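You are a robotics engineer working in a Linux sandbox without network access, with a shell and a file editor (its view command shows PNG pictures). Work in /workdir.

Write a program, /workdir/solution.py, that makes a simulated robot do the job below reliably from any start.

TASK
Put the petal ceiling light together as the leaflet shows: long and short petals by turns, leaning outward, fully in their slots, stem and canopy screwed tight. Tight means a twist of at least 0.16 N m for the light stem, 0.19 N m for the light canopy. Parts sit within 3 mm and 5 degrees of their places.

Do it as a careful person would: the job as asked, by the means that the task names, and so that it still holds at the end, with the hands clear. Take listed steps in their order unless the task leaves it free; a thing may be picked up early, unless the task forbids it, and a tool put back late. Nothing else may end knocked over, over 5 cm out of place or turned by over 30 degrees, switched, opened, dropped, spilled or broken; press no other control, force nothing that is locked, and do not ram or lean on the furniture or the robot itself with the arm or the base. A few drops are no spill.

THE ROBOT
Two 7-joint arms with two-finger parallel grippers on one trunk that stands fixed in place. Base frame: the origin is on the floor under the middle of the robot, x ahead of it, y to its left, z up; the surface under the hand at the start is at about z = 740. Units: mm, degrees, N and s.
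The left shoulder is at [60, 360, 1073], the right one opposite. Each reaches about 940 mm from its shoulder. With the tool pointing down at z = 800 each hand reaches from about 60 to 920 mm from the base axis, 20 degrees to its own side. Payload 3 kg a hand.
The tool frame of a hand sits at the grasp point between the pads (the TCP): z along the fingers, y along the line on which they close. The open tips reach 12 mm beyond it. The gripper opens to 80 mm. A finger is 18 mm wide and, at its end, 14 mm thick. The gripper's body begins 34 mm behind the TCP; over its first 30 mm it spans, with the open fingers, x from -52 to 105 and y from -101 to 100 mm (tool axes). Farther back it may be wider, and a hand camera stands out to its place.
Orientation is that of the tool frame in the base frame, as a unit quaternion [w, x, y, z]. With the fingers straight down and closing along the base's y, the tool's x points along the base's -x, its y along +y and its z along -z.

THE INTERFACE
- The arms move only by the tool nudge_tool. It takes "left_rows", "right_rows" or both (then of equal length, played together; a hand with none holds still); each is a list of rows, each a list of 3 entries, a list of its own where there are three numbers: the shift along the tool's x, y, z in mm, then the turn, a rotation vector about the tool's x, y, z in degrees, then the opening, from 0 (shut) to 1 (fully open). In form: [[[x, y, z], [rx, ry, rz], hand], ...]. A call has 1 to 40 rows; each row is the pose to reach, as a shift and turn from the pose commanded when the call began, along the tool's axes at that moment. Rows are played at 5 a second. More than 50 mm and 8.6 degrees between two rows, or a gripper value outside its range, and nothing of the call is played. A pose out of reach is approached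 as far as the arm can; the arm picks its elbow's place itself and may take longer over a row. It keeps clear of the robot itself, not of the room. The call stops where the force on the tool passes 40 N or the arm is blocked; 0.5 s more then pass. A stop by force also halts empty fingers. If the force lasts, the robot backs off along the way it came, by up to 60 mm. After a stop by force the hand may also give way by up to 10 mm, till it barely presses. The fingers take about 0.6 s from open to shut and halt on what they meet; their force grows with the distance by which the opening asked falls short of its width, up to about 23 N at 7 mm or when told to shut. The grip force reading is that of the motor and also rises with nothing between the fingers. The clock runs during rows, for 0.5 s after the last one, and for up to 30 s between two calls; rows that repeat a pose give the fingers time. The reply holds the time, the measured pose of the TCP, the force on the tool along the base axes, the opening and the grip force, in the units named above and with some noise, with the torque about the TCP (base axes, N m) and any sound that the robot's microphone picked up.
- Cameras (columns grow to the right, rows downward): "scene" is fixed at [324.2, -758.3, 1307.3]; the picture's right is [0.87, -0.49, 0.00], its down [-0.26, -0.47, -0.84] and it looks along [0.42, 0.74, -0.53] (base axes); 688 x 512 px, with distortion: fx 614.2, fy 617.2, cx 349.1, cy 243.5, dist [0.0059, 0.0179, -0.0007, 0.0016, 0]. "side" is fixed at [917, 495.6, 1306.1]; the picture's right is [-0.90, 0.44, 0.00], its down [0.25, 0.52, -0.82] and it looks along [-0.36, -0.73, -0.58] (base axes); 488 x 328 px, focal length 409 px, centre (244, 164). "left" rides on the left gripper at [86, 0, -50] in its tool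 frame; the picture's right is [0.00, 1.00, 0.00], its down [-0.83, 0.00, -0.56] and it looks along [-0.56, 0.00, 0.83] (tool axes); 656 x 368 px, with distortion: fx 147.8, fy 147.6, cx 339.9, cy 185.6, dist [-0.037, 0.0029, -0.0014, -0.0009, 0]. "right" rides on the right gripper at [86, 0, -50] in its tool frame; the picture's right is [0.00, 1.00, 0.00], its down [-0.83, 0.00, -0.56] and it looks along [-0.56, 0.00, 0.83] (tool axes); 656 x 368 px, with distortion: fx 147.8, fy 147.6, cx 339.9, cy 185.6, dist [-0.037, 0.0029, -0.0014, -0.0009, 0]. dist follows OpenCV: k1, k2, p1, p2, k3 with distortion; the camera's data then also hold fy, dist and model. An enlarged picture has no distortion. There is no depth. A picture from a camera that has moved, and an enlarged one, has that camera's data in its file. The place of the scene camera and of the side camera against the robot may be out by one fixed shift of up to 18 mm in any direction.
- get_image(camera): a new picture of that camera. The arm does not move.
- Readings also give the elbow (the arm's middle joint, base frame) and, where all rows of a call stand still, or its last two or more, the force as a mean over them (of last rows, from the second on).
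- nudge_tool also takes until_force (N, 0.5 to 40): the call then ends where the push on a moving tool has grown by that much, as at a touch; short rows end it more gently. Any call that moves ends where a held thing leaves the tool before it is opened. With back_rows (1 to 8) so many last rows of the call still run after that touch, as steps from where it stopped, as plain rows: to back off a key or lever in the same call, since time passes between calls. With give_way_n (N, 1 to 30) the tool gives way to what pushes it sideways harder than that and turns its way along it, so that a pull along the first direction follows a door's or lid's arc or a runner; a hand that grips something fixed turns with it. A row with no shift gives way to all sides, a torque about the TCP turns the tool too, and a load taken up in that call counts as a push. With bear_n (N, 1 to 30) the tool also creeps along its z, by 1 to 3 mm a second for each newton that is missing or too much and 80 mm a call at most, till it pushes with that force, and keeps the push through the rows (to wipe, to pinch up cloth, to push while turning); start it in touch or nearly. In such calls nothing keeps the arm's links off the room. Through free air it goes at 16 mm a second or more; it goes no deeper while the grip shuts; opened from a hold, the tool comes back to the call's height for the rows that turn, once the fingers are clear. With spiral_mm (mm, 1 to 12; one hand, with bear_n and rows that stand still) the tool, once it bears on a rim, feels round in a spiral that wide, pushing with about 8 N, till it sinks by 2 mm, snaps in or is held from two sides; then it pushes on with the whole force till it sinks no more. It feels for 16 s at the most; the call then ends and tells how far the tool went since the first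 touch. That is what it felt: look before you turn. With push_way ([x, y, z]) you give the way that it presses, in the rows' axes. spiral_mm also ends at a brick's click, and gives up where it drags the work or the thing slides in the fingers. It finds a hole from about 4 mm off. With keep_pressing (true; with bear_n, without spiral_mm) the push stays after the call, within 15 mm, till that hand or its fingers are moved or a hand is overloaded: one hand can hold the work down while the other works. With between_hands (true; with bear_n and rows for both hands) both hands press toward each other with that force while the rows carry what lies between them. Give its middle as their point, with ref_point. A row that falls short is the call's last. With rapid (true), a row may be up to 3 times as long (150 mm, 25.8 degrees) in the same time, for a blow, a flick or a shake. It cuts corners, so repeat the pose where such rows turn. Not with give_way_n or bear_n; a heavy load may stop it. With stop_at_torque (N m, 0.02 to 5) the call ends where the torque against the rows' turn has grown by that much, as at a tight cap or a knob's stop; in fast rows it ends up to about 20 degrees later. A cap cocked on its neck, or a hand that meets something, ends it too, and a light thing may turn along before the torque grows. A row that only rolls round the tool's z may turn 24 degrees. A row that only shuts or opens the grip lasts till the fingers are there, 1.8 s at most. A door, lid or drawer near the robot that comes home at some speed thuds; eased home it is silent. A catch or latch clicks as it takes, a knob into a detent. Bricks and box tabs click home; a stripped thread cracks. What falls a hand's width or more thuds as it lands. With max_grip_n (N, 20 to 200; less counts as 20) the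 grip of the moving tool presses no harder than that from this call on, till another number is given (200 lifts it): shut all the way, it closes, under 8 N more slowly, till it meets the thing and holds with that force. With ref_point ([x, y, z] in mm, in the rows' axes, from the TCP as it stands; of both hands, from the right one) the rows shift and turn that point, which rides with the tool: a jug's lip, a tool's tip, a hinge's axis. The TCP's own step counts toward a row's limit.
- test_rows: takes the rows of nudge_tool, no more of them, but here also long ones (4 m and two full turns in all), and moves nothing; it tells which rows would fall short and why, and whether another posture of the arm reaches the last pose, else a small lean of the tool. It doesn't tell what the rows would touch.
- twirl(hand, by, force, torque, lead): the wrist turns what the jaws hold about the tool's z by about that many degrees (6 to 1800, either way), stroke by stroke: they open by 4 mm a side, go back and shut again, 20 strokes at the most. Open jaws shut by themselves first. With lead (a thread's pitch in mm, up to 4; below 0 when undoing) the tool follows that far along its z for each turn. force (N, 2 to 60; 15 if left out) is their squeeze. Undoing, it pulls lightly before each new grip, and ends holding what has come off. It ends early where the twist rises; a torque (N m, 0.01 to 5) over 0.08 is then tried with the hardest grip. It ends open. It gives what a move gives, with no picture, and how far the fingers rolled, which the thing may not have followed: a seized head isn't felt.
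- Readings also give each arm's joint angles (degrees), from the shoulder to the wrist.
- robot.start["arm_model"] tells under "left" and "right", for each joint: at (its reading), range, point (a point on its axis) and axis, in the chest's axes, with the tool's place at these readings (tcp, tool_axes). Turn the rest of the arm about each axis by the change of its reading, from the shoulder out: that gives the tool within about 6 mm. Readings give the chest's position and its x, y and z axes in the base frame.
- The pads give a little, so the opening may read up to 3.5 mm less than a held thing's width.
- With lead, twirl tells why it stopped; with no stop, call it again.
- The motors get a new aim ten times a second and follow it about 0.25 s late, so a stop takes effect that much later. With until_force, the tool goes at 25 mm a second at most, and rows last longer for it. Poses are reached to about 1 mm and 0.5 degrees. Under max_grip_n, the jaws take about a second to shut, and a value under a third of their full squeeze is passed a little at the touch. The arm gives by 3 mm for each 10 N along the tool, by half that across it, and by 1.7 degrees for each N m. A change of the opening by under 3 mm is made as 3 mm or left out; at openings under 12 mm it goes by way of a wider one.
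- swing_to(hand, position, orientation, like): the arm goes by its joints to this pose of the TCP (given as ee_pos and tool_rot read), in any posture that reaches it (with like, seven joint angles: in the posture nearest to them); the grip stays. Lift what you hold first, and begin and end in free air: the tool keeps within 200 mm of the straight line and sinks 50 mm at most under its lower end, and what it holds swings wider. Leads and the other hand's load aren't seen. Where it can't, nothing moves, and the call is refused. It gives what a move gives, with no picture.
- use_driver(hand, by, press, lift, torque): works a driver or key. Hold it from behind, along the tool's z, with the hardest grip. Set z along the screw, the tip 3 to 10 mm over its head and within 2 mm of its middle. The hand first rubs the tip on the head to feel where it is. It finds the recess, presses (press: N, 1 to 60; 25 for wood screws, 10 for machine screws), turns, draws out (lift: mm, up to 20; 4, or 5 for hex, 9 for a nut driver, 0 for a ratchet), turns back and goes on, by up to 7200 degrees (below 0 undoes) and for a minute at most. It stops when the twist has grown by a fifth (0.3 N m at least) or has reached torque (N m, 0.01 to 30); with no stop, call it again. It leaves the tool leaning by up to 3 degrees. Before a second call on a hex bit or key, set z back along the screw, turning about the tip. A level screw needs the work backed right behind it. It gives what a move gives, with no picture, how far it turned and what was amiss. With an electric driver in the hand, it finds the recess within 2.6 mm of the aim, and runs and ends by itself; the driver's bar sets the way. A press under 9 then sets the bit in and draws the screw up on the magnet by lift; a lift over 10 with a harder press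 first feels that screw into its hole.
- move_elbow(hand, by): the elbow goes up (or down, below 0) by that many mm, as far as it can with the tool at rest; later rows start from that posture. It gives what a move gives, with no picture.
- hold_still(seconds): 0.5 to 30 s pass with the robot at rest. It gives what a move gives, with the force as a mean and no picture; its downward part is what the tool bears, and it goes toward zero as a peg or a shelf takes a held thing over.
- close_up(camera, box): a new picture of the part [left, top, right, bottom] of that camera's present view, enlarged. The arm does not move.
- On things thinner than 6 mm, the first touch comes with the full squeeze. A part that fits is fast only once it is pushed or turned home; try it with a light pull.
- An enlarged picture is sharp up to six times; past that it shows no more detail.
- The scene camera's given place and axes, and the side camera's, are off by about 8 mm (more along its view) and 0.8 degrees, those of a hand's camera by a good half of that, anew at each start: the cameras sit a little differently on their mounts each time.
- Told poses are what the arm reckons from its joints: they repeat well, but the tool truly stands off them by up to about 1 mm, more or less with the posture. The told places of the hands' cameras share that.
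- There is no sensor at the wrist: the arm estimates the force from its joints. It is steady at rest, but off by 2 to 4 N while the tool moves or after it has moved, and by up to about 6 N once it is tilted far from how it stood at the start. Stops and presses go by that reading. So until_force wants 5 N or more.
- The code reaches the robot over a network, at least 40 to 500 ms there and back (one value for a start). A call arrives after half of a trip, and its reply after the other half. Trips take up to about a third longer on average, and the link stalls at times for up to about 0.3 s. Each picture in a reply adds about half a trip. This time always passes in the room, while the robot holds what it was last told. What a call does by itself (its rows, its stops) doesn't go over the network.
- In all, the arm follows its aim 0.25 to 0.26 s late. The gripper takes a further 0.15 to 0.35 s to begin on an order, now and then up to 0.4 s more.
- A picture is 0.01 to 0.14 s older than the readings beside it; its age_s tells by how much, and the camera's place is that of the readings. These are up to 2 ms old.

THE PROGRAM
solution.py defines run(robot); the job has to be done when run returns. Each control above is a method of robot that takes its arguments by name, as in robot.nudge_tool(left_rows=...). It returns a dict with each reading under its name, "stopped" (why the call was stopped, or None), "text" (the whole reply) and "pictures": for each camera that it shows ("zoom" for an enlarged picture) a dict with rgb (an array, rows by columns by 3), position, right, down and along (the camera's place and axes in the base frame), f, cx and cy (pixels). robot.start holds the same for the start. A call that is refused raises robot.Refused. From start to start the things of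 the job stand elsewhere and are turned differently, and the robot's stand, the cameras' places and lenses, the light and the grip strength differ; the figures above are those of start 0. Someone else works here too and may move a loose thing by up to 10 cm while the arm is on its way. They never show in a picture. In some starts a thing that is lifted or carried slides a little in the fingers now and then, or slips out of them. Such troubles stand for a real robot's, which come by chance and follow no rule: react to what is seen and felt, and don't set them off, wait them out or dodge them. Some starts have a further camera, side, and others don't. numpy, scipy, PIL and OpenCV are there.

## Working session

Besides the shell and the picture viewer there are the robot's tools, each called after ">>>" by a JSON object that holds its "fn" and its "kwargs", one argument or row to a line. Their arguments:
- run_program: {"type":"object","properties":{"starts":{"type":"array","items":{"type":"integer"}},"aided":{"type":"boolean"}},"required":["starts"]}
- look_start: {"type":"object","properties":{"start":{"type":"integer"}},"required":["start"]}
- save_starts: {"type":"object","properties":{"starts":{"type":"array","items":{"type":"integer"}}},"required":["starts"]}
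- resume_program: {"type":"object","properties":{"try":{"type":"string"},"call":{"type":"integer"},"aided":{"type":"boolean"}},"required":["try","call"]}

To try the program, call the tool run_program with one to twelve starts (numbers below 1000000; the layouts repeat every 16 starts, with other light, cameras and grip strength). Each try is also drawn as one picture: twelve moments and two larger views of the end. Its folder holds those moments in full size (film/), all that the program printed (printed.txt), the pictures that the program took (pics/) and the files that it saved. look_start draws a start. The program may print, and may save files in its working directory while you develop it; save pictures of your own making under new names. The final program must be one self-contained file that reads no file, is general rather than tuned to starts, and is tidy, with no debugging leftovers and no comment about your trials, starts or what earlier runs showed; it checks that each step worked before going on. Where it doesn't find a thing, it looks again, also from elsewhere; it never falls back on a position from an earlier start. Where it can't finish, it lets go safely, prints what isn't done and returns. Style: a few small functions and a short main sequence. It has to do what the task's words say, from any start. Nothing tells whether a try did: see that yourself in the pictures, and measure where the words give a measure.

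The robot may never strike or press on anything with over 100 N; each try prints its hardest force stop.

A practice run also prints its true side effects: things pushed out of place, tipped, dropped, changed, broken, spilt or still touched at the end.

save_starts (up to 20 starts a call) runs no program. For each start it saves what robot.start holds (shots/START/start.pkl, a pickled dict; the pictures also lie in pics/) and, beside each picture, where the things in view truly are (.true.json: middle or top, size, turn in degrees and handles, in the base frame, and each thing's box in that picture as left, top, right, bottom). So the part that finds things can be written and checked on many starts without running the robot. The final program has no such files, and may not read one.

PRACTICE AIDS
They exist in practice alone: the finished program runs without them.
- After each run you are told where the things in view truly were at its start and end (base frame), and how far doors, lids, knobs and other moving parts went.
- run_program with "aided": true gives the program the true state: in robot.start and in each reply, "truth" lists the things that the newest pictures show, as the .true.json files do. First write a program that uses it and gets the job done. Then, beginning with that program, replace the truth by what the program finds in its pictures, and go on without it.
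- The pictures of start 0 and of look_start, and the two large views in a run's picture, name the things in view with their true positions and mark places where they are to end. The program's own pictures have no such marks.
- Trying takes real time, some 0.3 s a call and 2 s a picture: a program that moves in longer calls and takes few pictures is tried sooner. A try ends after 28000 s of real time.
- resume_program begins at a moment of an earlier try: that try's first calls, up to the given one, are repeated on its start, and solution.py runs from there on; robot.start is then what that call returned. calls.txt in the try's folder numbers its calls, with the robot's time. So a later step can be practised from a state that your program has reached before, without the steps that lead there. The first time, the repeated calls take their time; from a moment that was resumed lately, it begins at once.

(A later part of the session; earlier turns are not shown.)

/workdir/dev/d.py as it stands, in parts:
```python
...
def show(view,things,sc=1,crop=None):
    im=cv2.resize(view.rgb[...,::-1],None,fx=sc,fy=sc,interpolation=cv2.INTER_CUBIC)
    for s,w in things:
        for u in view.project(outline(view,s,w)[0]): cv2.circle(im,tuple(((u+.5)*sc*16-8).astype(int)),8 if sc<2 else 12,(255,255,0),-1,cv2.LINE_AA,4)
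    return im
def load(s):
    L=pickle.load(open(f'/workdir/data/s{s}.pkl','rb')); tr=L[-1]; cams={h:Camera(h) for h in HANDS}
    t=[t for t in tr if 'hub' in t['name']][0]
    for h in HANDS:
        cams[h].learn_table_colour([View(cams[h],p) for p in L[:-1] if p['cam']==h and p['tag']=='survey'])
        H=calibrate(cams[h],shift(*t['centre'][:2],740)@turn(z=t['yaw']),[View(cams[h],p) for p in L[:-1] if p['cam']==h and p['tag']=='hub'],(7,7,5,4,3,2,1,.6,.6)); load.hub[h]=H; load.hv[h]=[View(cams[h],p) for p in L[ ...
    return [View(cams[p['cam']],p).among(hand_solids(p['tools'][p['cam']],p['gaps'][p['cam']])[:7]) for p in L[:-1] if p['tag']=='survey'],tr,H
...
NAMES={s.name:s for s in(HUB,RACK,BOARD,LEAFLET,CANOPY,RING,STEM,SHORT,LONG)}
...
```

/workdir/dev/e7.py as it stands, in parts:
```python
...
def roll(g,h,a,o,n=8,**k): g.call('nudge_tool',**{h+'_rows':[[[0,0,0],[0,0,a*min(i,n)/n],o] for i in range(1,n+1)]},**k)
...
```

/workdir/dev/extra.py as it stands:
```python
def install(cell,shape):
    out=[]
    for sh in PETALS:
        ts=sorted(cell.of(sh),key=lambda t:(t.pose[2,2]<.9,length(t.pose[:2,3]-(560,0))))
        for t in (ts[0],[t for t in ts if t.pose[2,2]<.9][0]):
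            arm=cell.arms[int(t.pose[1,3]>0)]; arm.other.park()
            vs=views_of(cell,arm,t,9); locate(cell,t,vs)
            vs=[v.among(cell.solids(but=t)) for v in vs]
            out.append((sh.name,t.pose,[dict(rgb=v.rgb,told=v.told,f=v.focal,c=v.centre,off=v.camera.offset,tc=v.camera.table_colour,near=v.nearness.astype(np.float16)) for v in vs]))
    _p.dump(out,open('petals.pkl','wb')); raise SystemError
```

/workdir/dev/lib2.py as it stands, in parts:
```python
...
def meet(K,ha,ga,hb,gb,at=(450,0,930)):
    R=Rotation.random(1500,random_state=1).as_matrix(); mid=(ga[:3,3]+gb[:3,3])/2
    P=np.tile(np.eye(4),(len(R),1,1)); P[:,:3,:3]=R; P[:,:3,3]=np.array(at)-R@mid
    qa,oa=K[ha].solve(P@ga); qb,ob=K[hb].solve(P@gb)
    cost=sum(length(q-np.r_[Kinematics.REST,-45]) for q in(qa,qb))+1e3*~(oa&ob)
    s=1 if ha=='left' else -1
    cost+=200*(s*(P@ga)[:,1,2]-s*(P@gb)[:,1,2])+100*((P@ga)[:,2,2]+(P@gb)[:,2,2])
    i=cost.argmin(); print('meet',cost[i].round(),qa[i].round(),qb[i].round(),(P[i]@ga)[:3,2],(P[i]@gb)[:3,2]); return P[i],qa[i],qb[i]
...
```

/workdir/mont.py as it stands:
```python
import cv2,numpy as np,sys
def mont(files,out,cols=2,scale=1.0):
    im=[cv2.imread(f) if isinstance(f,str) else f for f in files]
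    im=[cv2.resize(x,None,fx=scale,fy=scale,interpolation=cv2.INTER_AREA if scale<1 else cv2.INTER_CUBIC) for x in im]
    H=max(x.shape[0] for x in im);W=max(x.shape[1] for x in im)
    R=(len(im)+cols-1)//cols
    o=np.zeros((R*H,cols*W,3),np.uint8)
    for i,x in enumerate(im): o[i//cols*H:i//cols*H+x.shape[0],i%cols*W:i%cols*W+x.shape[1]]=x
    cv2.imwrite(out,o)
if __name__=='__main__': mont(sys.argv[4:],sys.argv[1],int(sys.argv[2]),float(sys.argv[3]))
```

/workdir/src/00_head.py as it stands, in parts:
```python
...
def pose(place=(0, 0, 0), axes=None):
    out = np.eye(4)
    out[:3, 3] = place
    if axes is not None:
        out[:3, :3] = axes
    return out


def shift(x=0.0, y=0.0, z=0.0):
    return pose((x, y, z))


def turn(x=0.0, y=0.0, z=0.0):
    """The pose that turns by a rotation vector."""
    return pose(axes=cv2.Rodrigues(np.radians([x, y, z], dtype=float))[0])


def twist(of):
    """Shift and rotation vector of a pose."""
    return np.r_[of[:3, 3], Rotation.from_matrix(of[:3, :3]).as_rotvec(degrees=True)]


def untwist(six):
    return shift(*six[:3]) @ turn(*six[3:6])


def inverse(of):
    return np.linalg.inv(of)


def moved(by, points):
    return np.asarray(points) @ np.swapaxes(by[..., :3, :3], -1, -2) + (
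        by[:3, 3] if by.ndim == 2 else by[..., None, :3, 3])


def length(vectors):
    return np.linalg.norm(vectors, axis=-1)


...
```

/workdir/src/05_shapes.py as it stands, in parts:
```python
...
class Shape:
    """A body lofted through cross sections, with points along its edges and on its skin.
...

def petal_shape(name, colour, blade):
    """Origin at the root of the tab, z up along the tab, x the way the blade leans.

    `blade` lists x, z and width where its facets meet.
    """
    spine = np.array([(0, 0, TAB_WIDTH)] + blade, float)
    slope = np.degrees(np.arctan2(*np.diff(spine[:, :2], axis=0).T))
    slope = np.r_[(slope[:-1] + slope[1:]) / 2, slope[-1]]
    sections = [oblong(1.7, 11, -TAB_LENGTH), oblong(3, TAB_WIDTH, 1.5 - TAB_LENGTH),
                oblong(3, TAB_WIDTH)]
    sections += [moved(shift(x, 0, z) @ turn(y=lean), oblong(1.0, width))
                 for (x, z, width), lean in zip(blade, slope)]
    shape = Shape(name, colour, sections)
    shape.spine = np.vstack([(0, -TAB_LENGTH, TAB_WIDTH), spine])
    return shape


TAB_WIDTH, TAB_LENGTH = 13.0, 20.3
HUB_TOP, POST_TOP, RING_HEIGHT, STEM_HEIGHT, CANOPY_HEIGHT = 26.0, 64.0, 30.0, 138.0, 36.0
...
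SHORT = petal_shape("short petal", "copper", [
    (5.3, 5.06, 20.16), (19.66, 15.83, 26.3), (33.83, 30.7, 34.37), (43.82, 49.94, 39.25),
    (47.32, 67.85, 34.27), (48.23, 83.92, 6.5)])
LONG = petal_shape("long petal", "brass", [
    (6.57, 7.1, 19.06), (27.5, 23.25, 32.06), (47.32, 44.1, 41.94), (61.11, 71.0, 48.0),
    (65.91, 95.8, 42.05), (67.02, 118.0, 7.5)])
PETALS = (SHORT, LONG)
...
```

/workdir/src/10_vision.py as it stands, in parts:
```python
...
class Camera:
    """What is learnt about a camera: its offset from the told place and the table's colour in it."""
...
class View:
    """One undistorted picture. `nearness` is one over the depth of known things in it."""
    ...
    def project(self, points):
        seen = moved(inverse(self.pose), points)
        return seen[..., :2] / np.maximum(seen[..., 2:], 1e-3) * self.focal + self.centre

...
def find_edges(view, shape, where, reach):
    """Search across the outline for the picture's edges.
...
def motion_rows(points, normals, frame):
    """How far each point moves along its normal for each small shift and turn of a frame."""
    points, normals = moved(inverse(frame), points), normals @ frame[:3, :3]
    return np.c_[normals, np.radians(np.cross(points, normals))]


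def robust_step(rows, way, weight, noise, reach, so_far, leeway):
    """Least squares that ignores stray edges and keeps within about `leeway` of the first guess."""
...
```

>>> {"fn": "resume_program", "kwargs": {
  "try": "014_start2",
  "call": 76
}}

```text
start 2: the program ran to its end; ended at 395 s after 102 calls; force stops 0; side effects: none; picture: runs/016_start2/film.png
truly, at the start (base frame, mm): ceiling light hub middle [590.0, -123.0, 772.0], turned 21.0 degrees; long brass petal middle [460.0, -277.0, 756.0], turned 115.0 degrees; long brass petal middle [599.0, -461.0, 748.0], turned -135.0 degrees; long brass petal middle [706.0, -303.0, 746.0], turned -172.0 degrees; long brass petal middle [775.0, -396.0, 813.0], turned -85.0 degrees; long brass petal middle [837.0, -390.0, 813.0], turned -85.0 degrees; short copper petal middle [779.0, 24.0, 797.0], turned 85.0 degrees; short copper petal middle [690.0, -103.0, 746.0], turned -67.0 degrees; short copper petal middle [656.0, 35.0, 797.0], turned 85.0 degrees; short copper petal middle [594.0, 40.0, 797.0], turned 85.0 degrees; short copper petal middle [478.0, 72.0, 746.0], turned -106.0 degrees; opal light ring middle [833.0, -111.0, 763.0], turned 92.0 degrees; light stem middle [836.0, -191.0, 817.0], turned 92.0 degrees; light canopy middle [840.0, -258.0, 766.0], turned -156.0 degrees; miniature lamp middle [685.0, 175.0, 757.0], turned -94.0 degrees; copper petal block middle [656.0, 37.0, 751.0], turned 85.0 degrees
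truly, at the end (base frame, mm): ceiling light hub middle [590.0, -123.0, 772.0], turned 21.0 degrees; long brass petal middle [460.0, -277.0, 756.0], turned 115.0 degrees; long brass petal middle [599.0, -461.0, 748.0], turned -135.0 degrees; long brass petal middle [706.0, -303.0, 746.0], turned -172.0 degrees; long brass petal middle [775.0, -396.0, 813.0], turned -85.0 degrees; long brass petal middle [837.0, -390.0, 813.0], turned -85.0 degrees; short copper petal middle [779.0, 24.0, 797.0], turned 85.0 degrees; short copper petal middle [690.0, -103.0, 746.0], turned -67.0 degrees; short copper petal middle [656.0, 35.0, 797.0], turned 85.0 degrees; short copper petal middle [594.0, 40.0, 797.0], turned 85.0 degrees; short copper petal middle [478.0, 72.0, 746.0], turned -106.0 degrees; opal light ring middle [833.0, -111.0, 763.0], turned 92.0 degrees; light stem middle [836.0, -191.0, 817.0], turned 92.0 degrees; light canopy middle [840.0, -258.0, 766.0], turned -156.0 degrees; brass petal block middle [713.0, -393.0, 751.0], turned -85.0 degrees; copper petal block middle [656.0, 37.0, 751.0], turned 85.0 degrees
Traceback (most recent call last):
  File "solution.py", line 1673, in run
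    try: _run(robot)
         ~~~~^^^^^^^
  File "solution.py", line 1584, in run
    install(cell, missing(cell)[0])
    ~~~~~~~^^^^^^^^^^^^^^^^^^^^^^^^
  File "<string>", line 10, in install
SystemError

calls 178 t394 cpu12 [0, 0, 0, 0, 0] []
```

```bash
cd /workdir; rm dev/extra.py; cat > dev/pv.py <<'E'
from d import *
def pv(f='/workdir/runs/016_start2/petals.pkl'):
    out=[]
    for n,P,vs in pickle.load(open(f,'rb')):
        V=[]
        for d in vs:
            c=Camera('x'); c.offset,c.table_colour=d['off'],d['tc']
            v=View(c,dict(rgb=d['rgb'],position=d['told'][:3,3],right=d['told'][:3,0],down=d['told'][:3,1],along=d['told'][:3,2],f=d['f'],cx=d['c'][0]+.5,cy=d['c'][1]+.5)); v.nearness=d['near'].astype(np.float32); V.append(v)
        out.append([NAMES[n],P,V])
    return out
def crop(v,s,P,sc=2):
    u=v.project(moved(P,s.vertices))*sc; lo=np.maximum(u.min(0)-20,0).astype(int); hi=(u.max(0)+20).astype(int)
    im=show(v,[(s,P)],sc)[lo[1]:hi[1],lo[0]:hi[0]]; k=480/max(im.shape[:2]); return cv2.resize(im,None,fx=k,fy=k,interpolation=cv2.INTER_AREA)
if __name__=='__main__':
    D=pv(); mont([crop(v,s,P) for s,P,V in (D[0],D[2]) for v in V[:4]],'/workdir/v/a.png',4,1)
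E
cd dev; python3 pv.py
```

```text
(no output)
```

View /workdir/v/a.png

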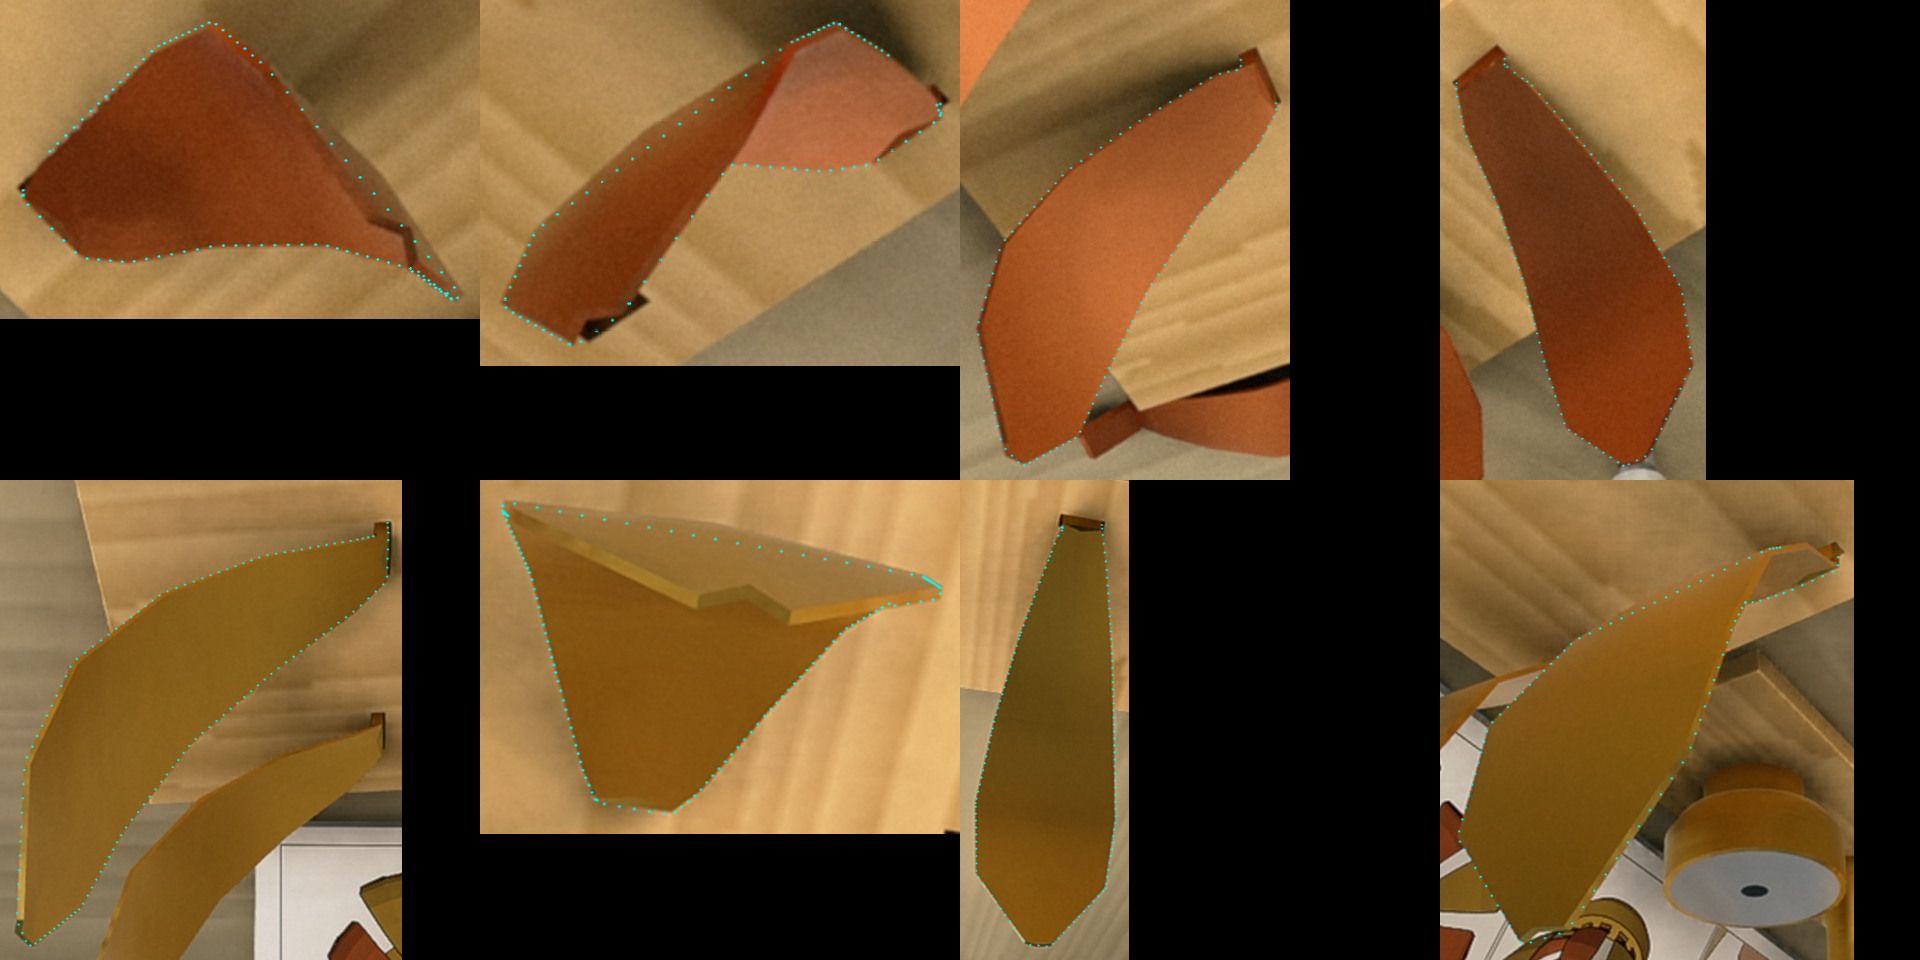

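```bash
cd /workdir; python3 - <<'E'
s=open('src/05_shapes.py').read()
a=s.index('def petal_shape('); b=s.index('TAB_WIDTH, TAB_LENGTH =')
s=s[:a]+'''def creased(thick, wide, height=0.0, crease=0.0):
    """An oblong whose middle stands out along x."""
    return np.array([[u * thick / 2 + crease * (0.5 - abs(v)), v * wide / 2, height]
                     for u in (1, -1) for v in (-u, 0, u)])


def petal_shape(name, colour, blade, thick=1.0, crease=1.2):
    """Origin at the root of the tab, z up along the tab, x the way the blade leans.

    `blade` lists x, z and width where its facets meet.
    """
    slope = np.degrees(np.arctan2(*np.diff(np.array(blade)[:, :2], axis=0).T))
    slope = np.r_[slope[0], (slope[:-1] + slope[1:]) / 2, slope[-1]]
    sections = [creased(1.7, 11, -TAB_LENGTH), creased(3, TAB_WIDTH, 1.5 - TAB_LENGTH), creased(3, TAB_WIDTH)]
    sections += [moved(shift(x, 0, z) @ turn(y=lean), creased(thick, width, 0, crease))
                 for (x, z, width), lean in zip(blade, slope)]
    shape = Shape(name, colour, sections)
    shape.spine = np.array([(0, -TAB_LENGTH, TAB_WIDTH)] + blade)
    return shape


'''+s[b:]
s=s.replace('    (5.3, 5.06, 20.16)','    (0.5, 0.5, 13), (5.3, 5.06, 20.16)').replace('    (6.57, 7.1, 19.06)','    (0.5, 0.5, 13), (6.57, 7.1, 19.06)')
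open('src/05_shapes.py','w').write(s)
E
cat > dev/fs.py <<'E'
from pv import *
D=pv()
def verts(x):
    blade=x[5:].reshape(-1,3); thick,crease,TL,TW,TT=x[:5]
    slope=np.degrees(np.arctan2(*np.diff(blade[:,:2],axis=0).T)); slope=np.r_[slope[0],(slope[:-1]+slope[1:])/2,slope[-1]]
    S=[creased(1.7,11,-TL),creased(TT,TW,1.5-TL),creased(TT,TW)]+[moved(shift(a,0,z)@turn(y=l),creased(thick,w,0,crease)) for (a,z,w),l in zip(blade,slope)]
    return np.array(S)
def params(sh):
    N={}
    for f in sh.faces:
        for e in zip(f,np.roll(f,-1)): N.setdefault(tuple(sorted(e)),0)
    r=[]
    for a,b in N:
        n=max(1,round(length(sh.vertices[b]-sh.vertices[a])/1.2)); r+=[(a,b,(k+.5)/n) for k in range(n)]
    return np.array(r)
pics=[]
for S in PETALS:
    x=np.r_[1,1.2,20.3,13,3,S.spine[1:].ravel()]; x0=x.copy(); items=[d for d in D if d[0] is S]
    for it,reach in enumerate((2,2,1.5,1.5,1,1,.8,.8,.6,.6)):
        sh=Shape('p',S.colour,verts(x),spacing=1.2); pr=params(sh); tree=cKDTree(sh.edges[:,0]); a,b,t=pr[:,0].astype(int),pr[:,1].astype(int),pr[:,2:]
        J=np.array([(verts(x+1e-3*e)-verts(x)).reshape(-1,3)/1e-3 for e in np.eye(len(x))]); J=J[:,a]*(1-t)+J[:,b]*t
        nv=sum(len(d[2]) for d in items); n=len(x)+6*len(items)+2*nv; R=[];W=[];Wt=[];k=0
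        for i,(s,P,V) in enumerate(items):
            for v in V:
                p,nm,way,st,ps=find_edges(v,sh,P,reach); idx=tree.query(moved(inverse(P),p))[1]
                r=np.zeros((len(p),n)); r[:,:len(x)]=np.einsum('pni,ni->np',J[:,idx],nm@P[:3,:3]); r[:,len(x)+6*i:len(x)+6*i+6]=motion_rows(p,nm,P)
                o=len(x)+6*len(items)+2*k; r[:,o:o+2]=-nm@v.pose[:3,:2]; k+=1; R.append(r);W.append(way);Wt.append(st)
        R,W,Wt=map(np.concatenate,(R,W,Wt)); lee=np.r_[np.ones(len(x))*1,np.ones(6*len(items))*10,np.ones(2*nv)*.05]; lee[[2,3,4]]=.3
        st=robust_step(R,W,Wt,.15,reach,np.r_[x-x0,np.zeros(n-len(x))],lee); x=x+st[:len(x)]; k=0
        for i,d in enumerate(items):
            d[1]=d[1]@untwist(st[len(x)+6*i:len(x)+6*i+6])
            for v in d[2]: o=len(x)+6*len(items)+2*k; k+=1; v.told=v.told@shift(*st[o:o+2])
    res=R@st-W; print(S.name,x[:5],'med',np.median(abs(res)),'in',np.mean(abs(res)<.3)); print([tuple(r) for r in x[5:].reshape(-1,3).round(2).tolist()]); print([twist(inverse(P0[1])@d[1]) for P0,d in zip([d for d in pv() if d[0] is S],items)])
    pics+=[crop(v,sh,items[0][1]) for v in items[0][2][:2]]+[crop(v,sh,items[1][1]) for v in items[1][2][:2]]
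mont(pics,'/workdir/v/a.png',4,.9)
E
cd dev; python3 fs.py
```

```text
short petal [ 1.32  1.53 20.08 12.81  3.35] med 0.049619281346959705 in 0.9406307977736549
[(0.57, 0.27, 13.76), (5.66, 4.46, 19.87), (20.1, 15.3, 26.17), (34.41, 30.4, 34.26), (44.46, 49.8, 39.13), (48.05, 67.65, 34.24), (48.87, 83.43, 6.4)]
[array([ 0.33, -0.21, -0.22,  0.06, -0.04,  0.11]), array([ 0.44, -0.02, -0.27,  0.13, -0.06,  0.21])]
long petal [ 1.27  1.61 19.93 12.87  3.21] med 0.032542608268153195 in 0.9702085402184707
[(1.03, 0.79, 13.81), (7.89, 7.9, 19.78), (28.07, 23.06, 31.96), (47.94, 44.01, 41.9), (61.93, 71.09, 47.94), (66.87, 96.03, 41.97), (67.85, 118.04, 7.95)]
[array([ 0.31, -0.1 , -0.84,  0.03, -0.16, -0.01]), array([-0.13,  0.17, -0.25, -0.07, -0.06, -0.12])]
```

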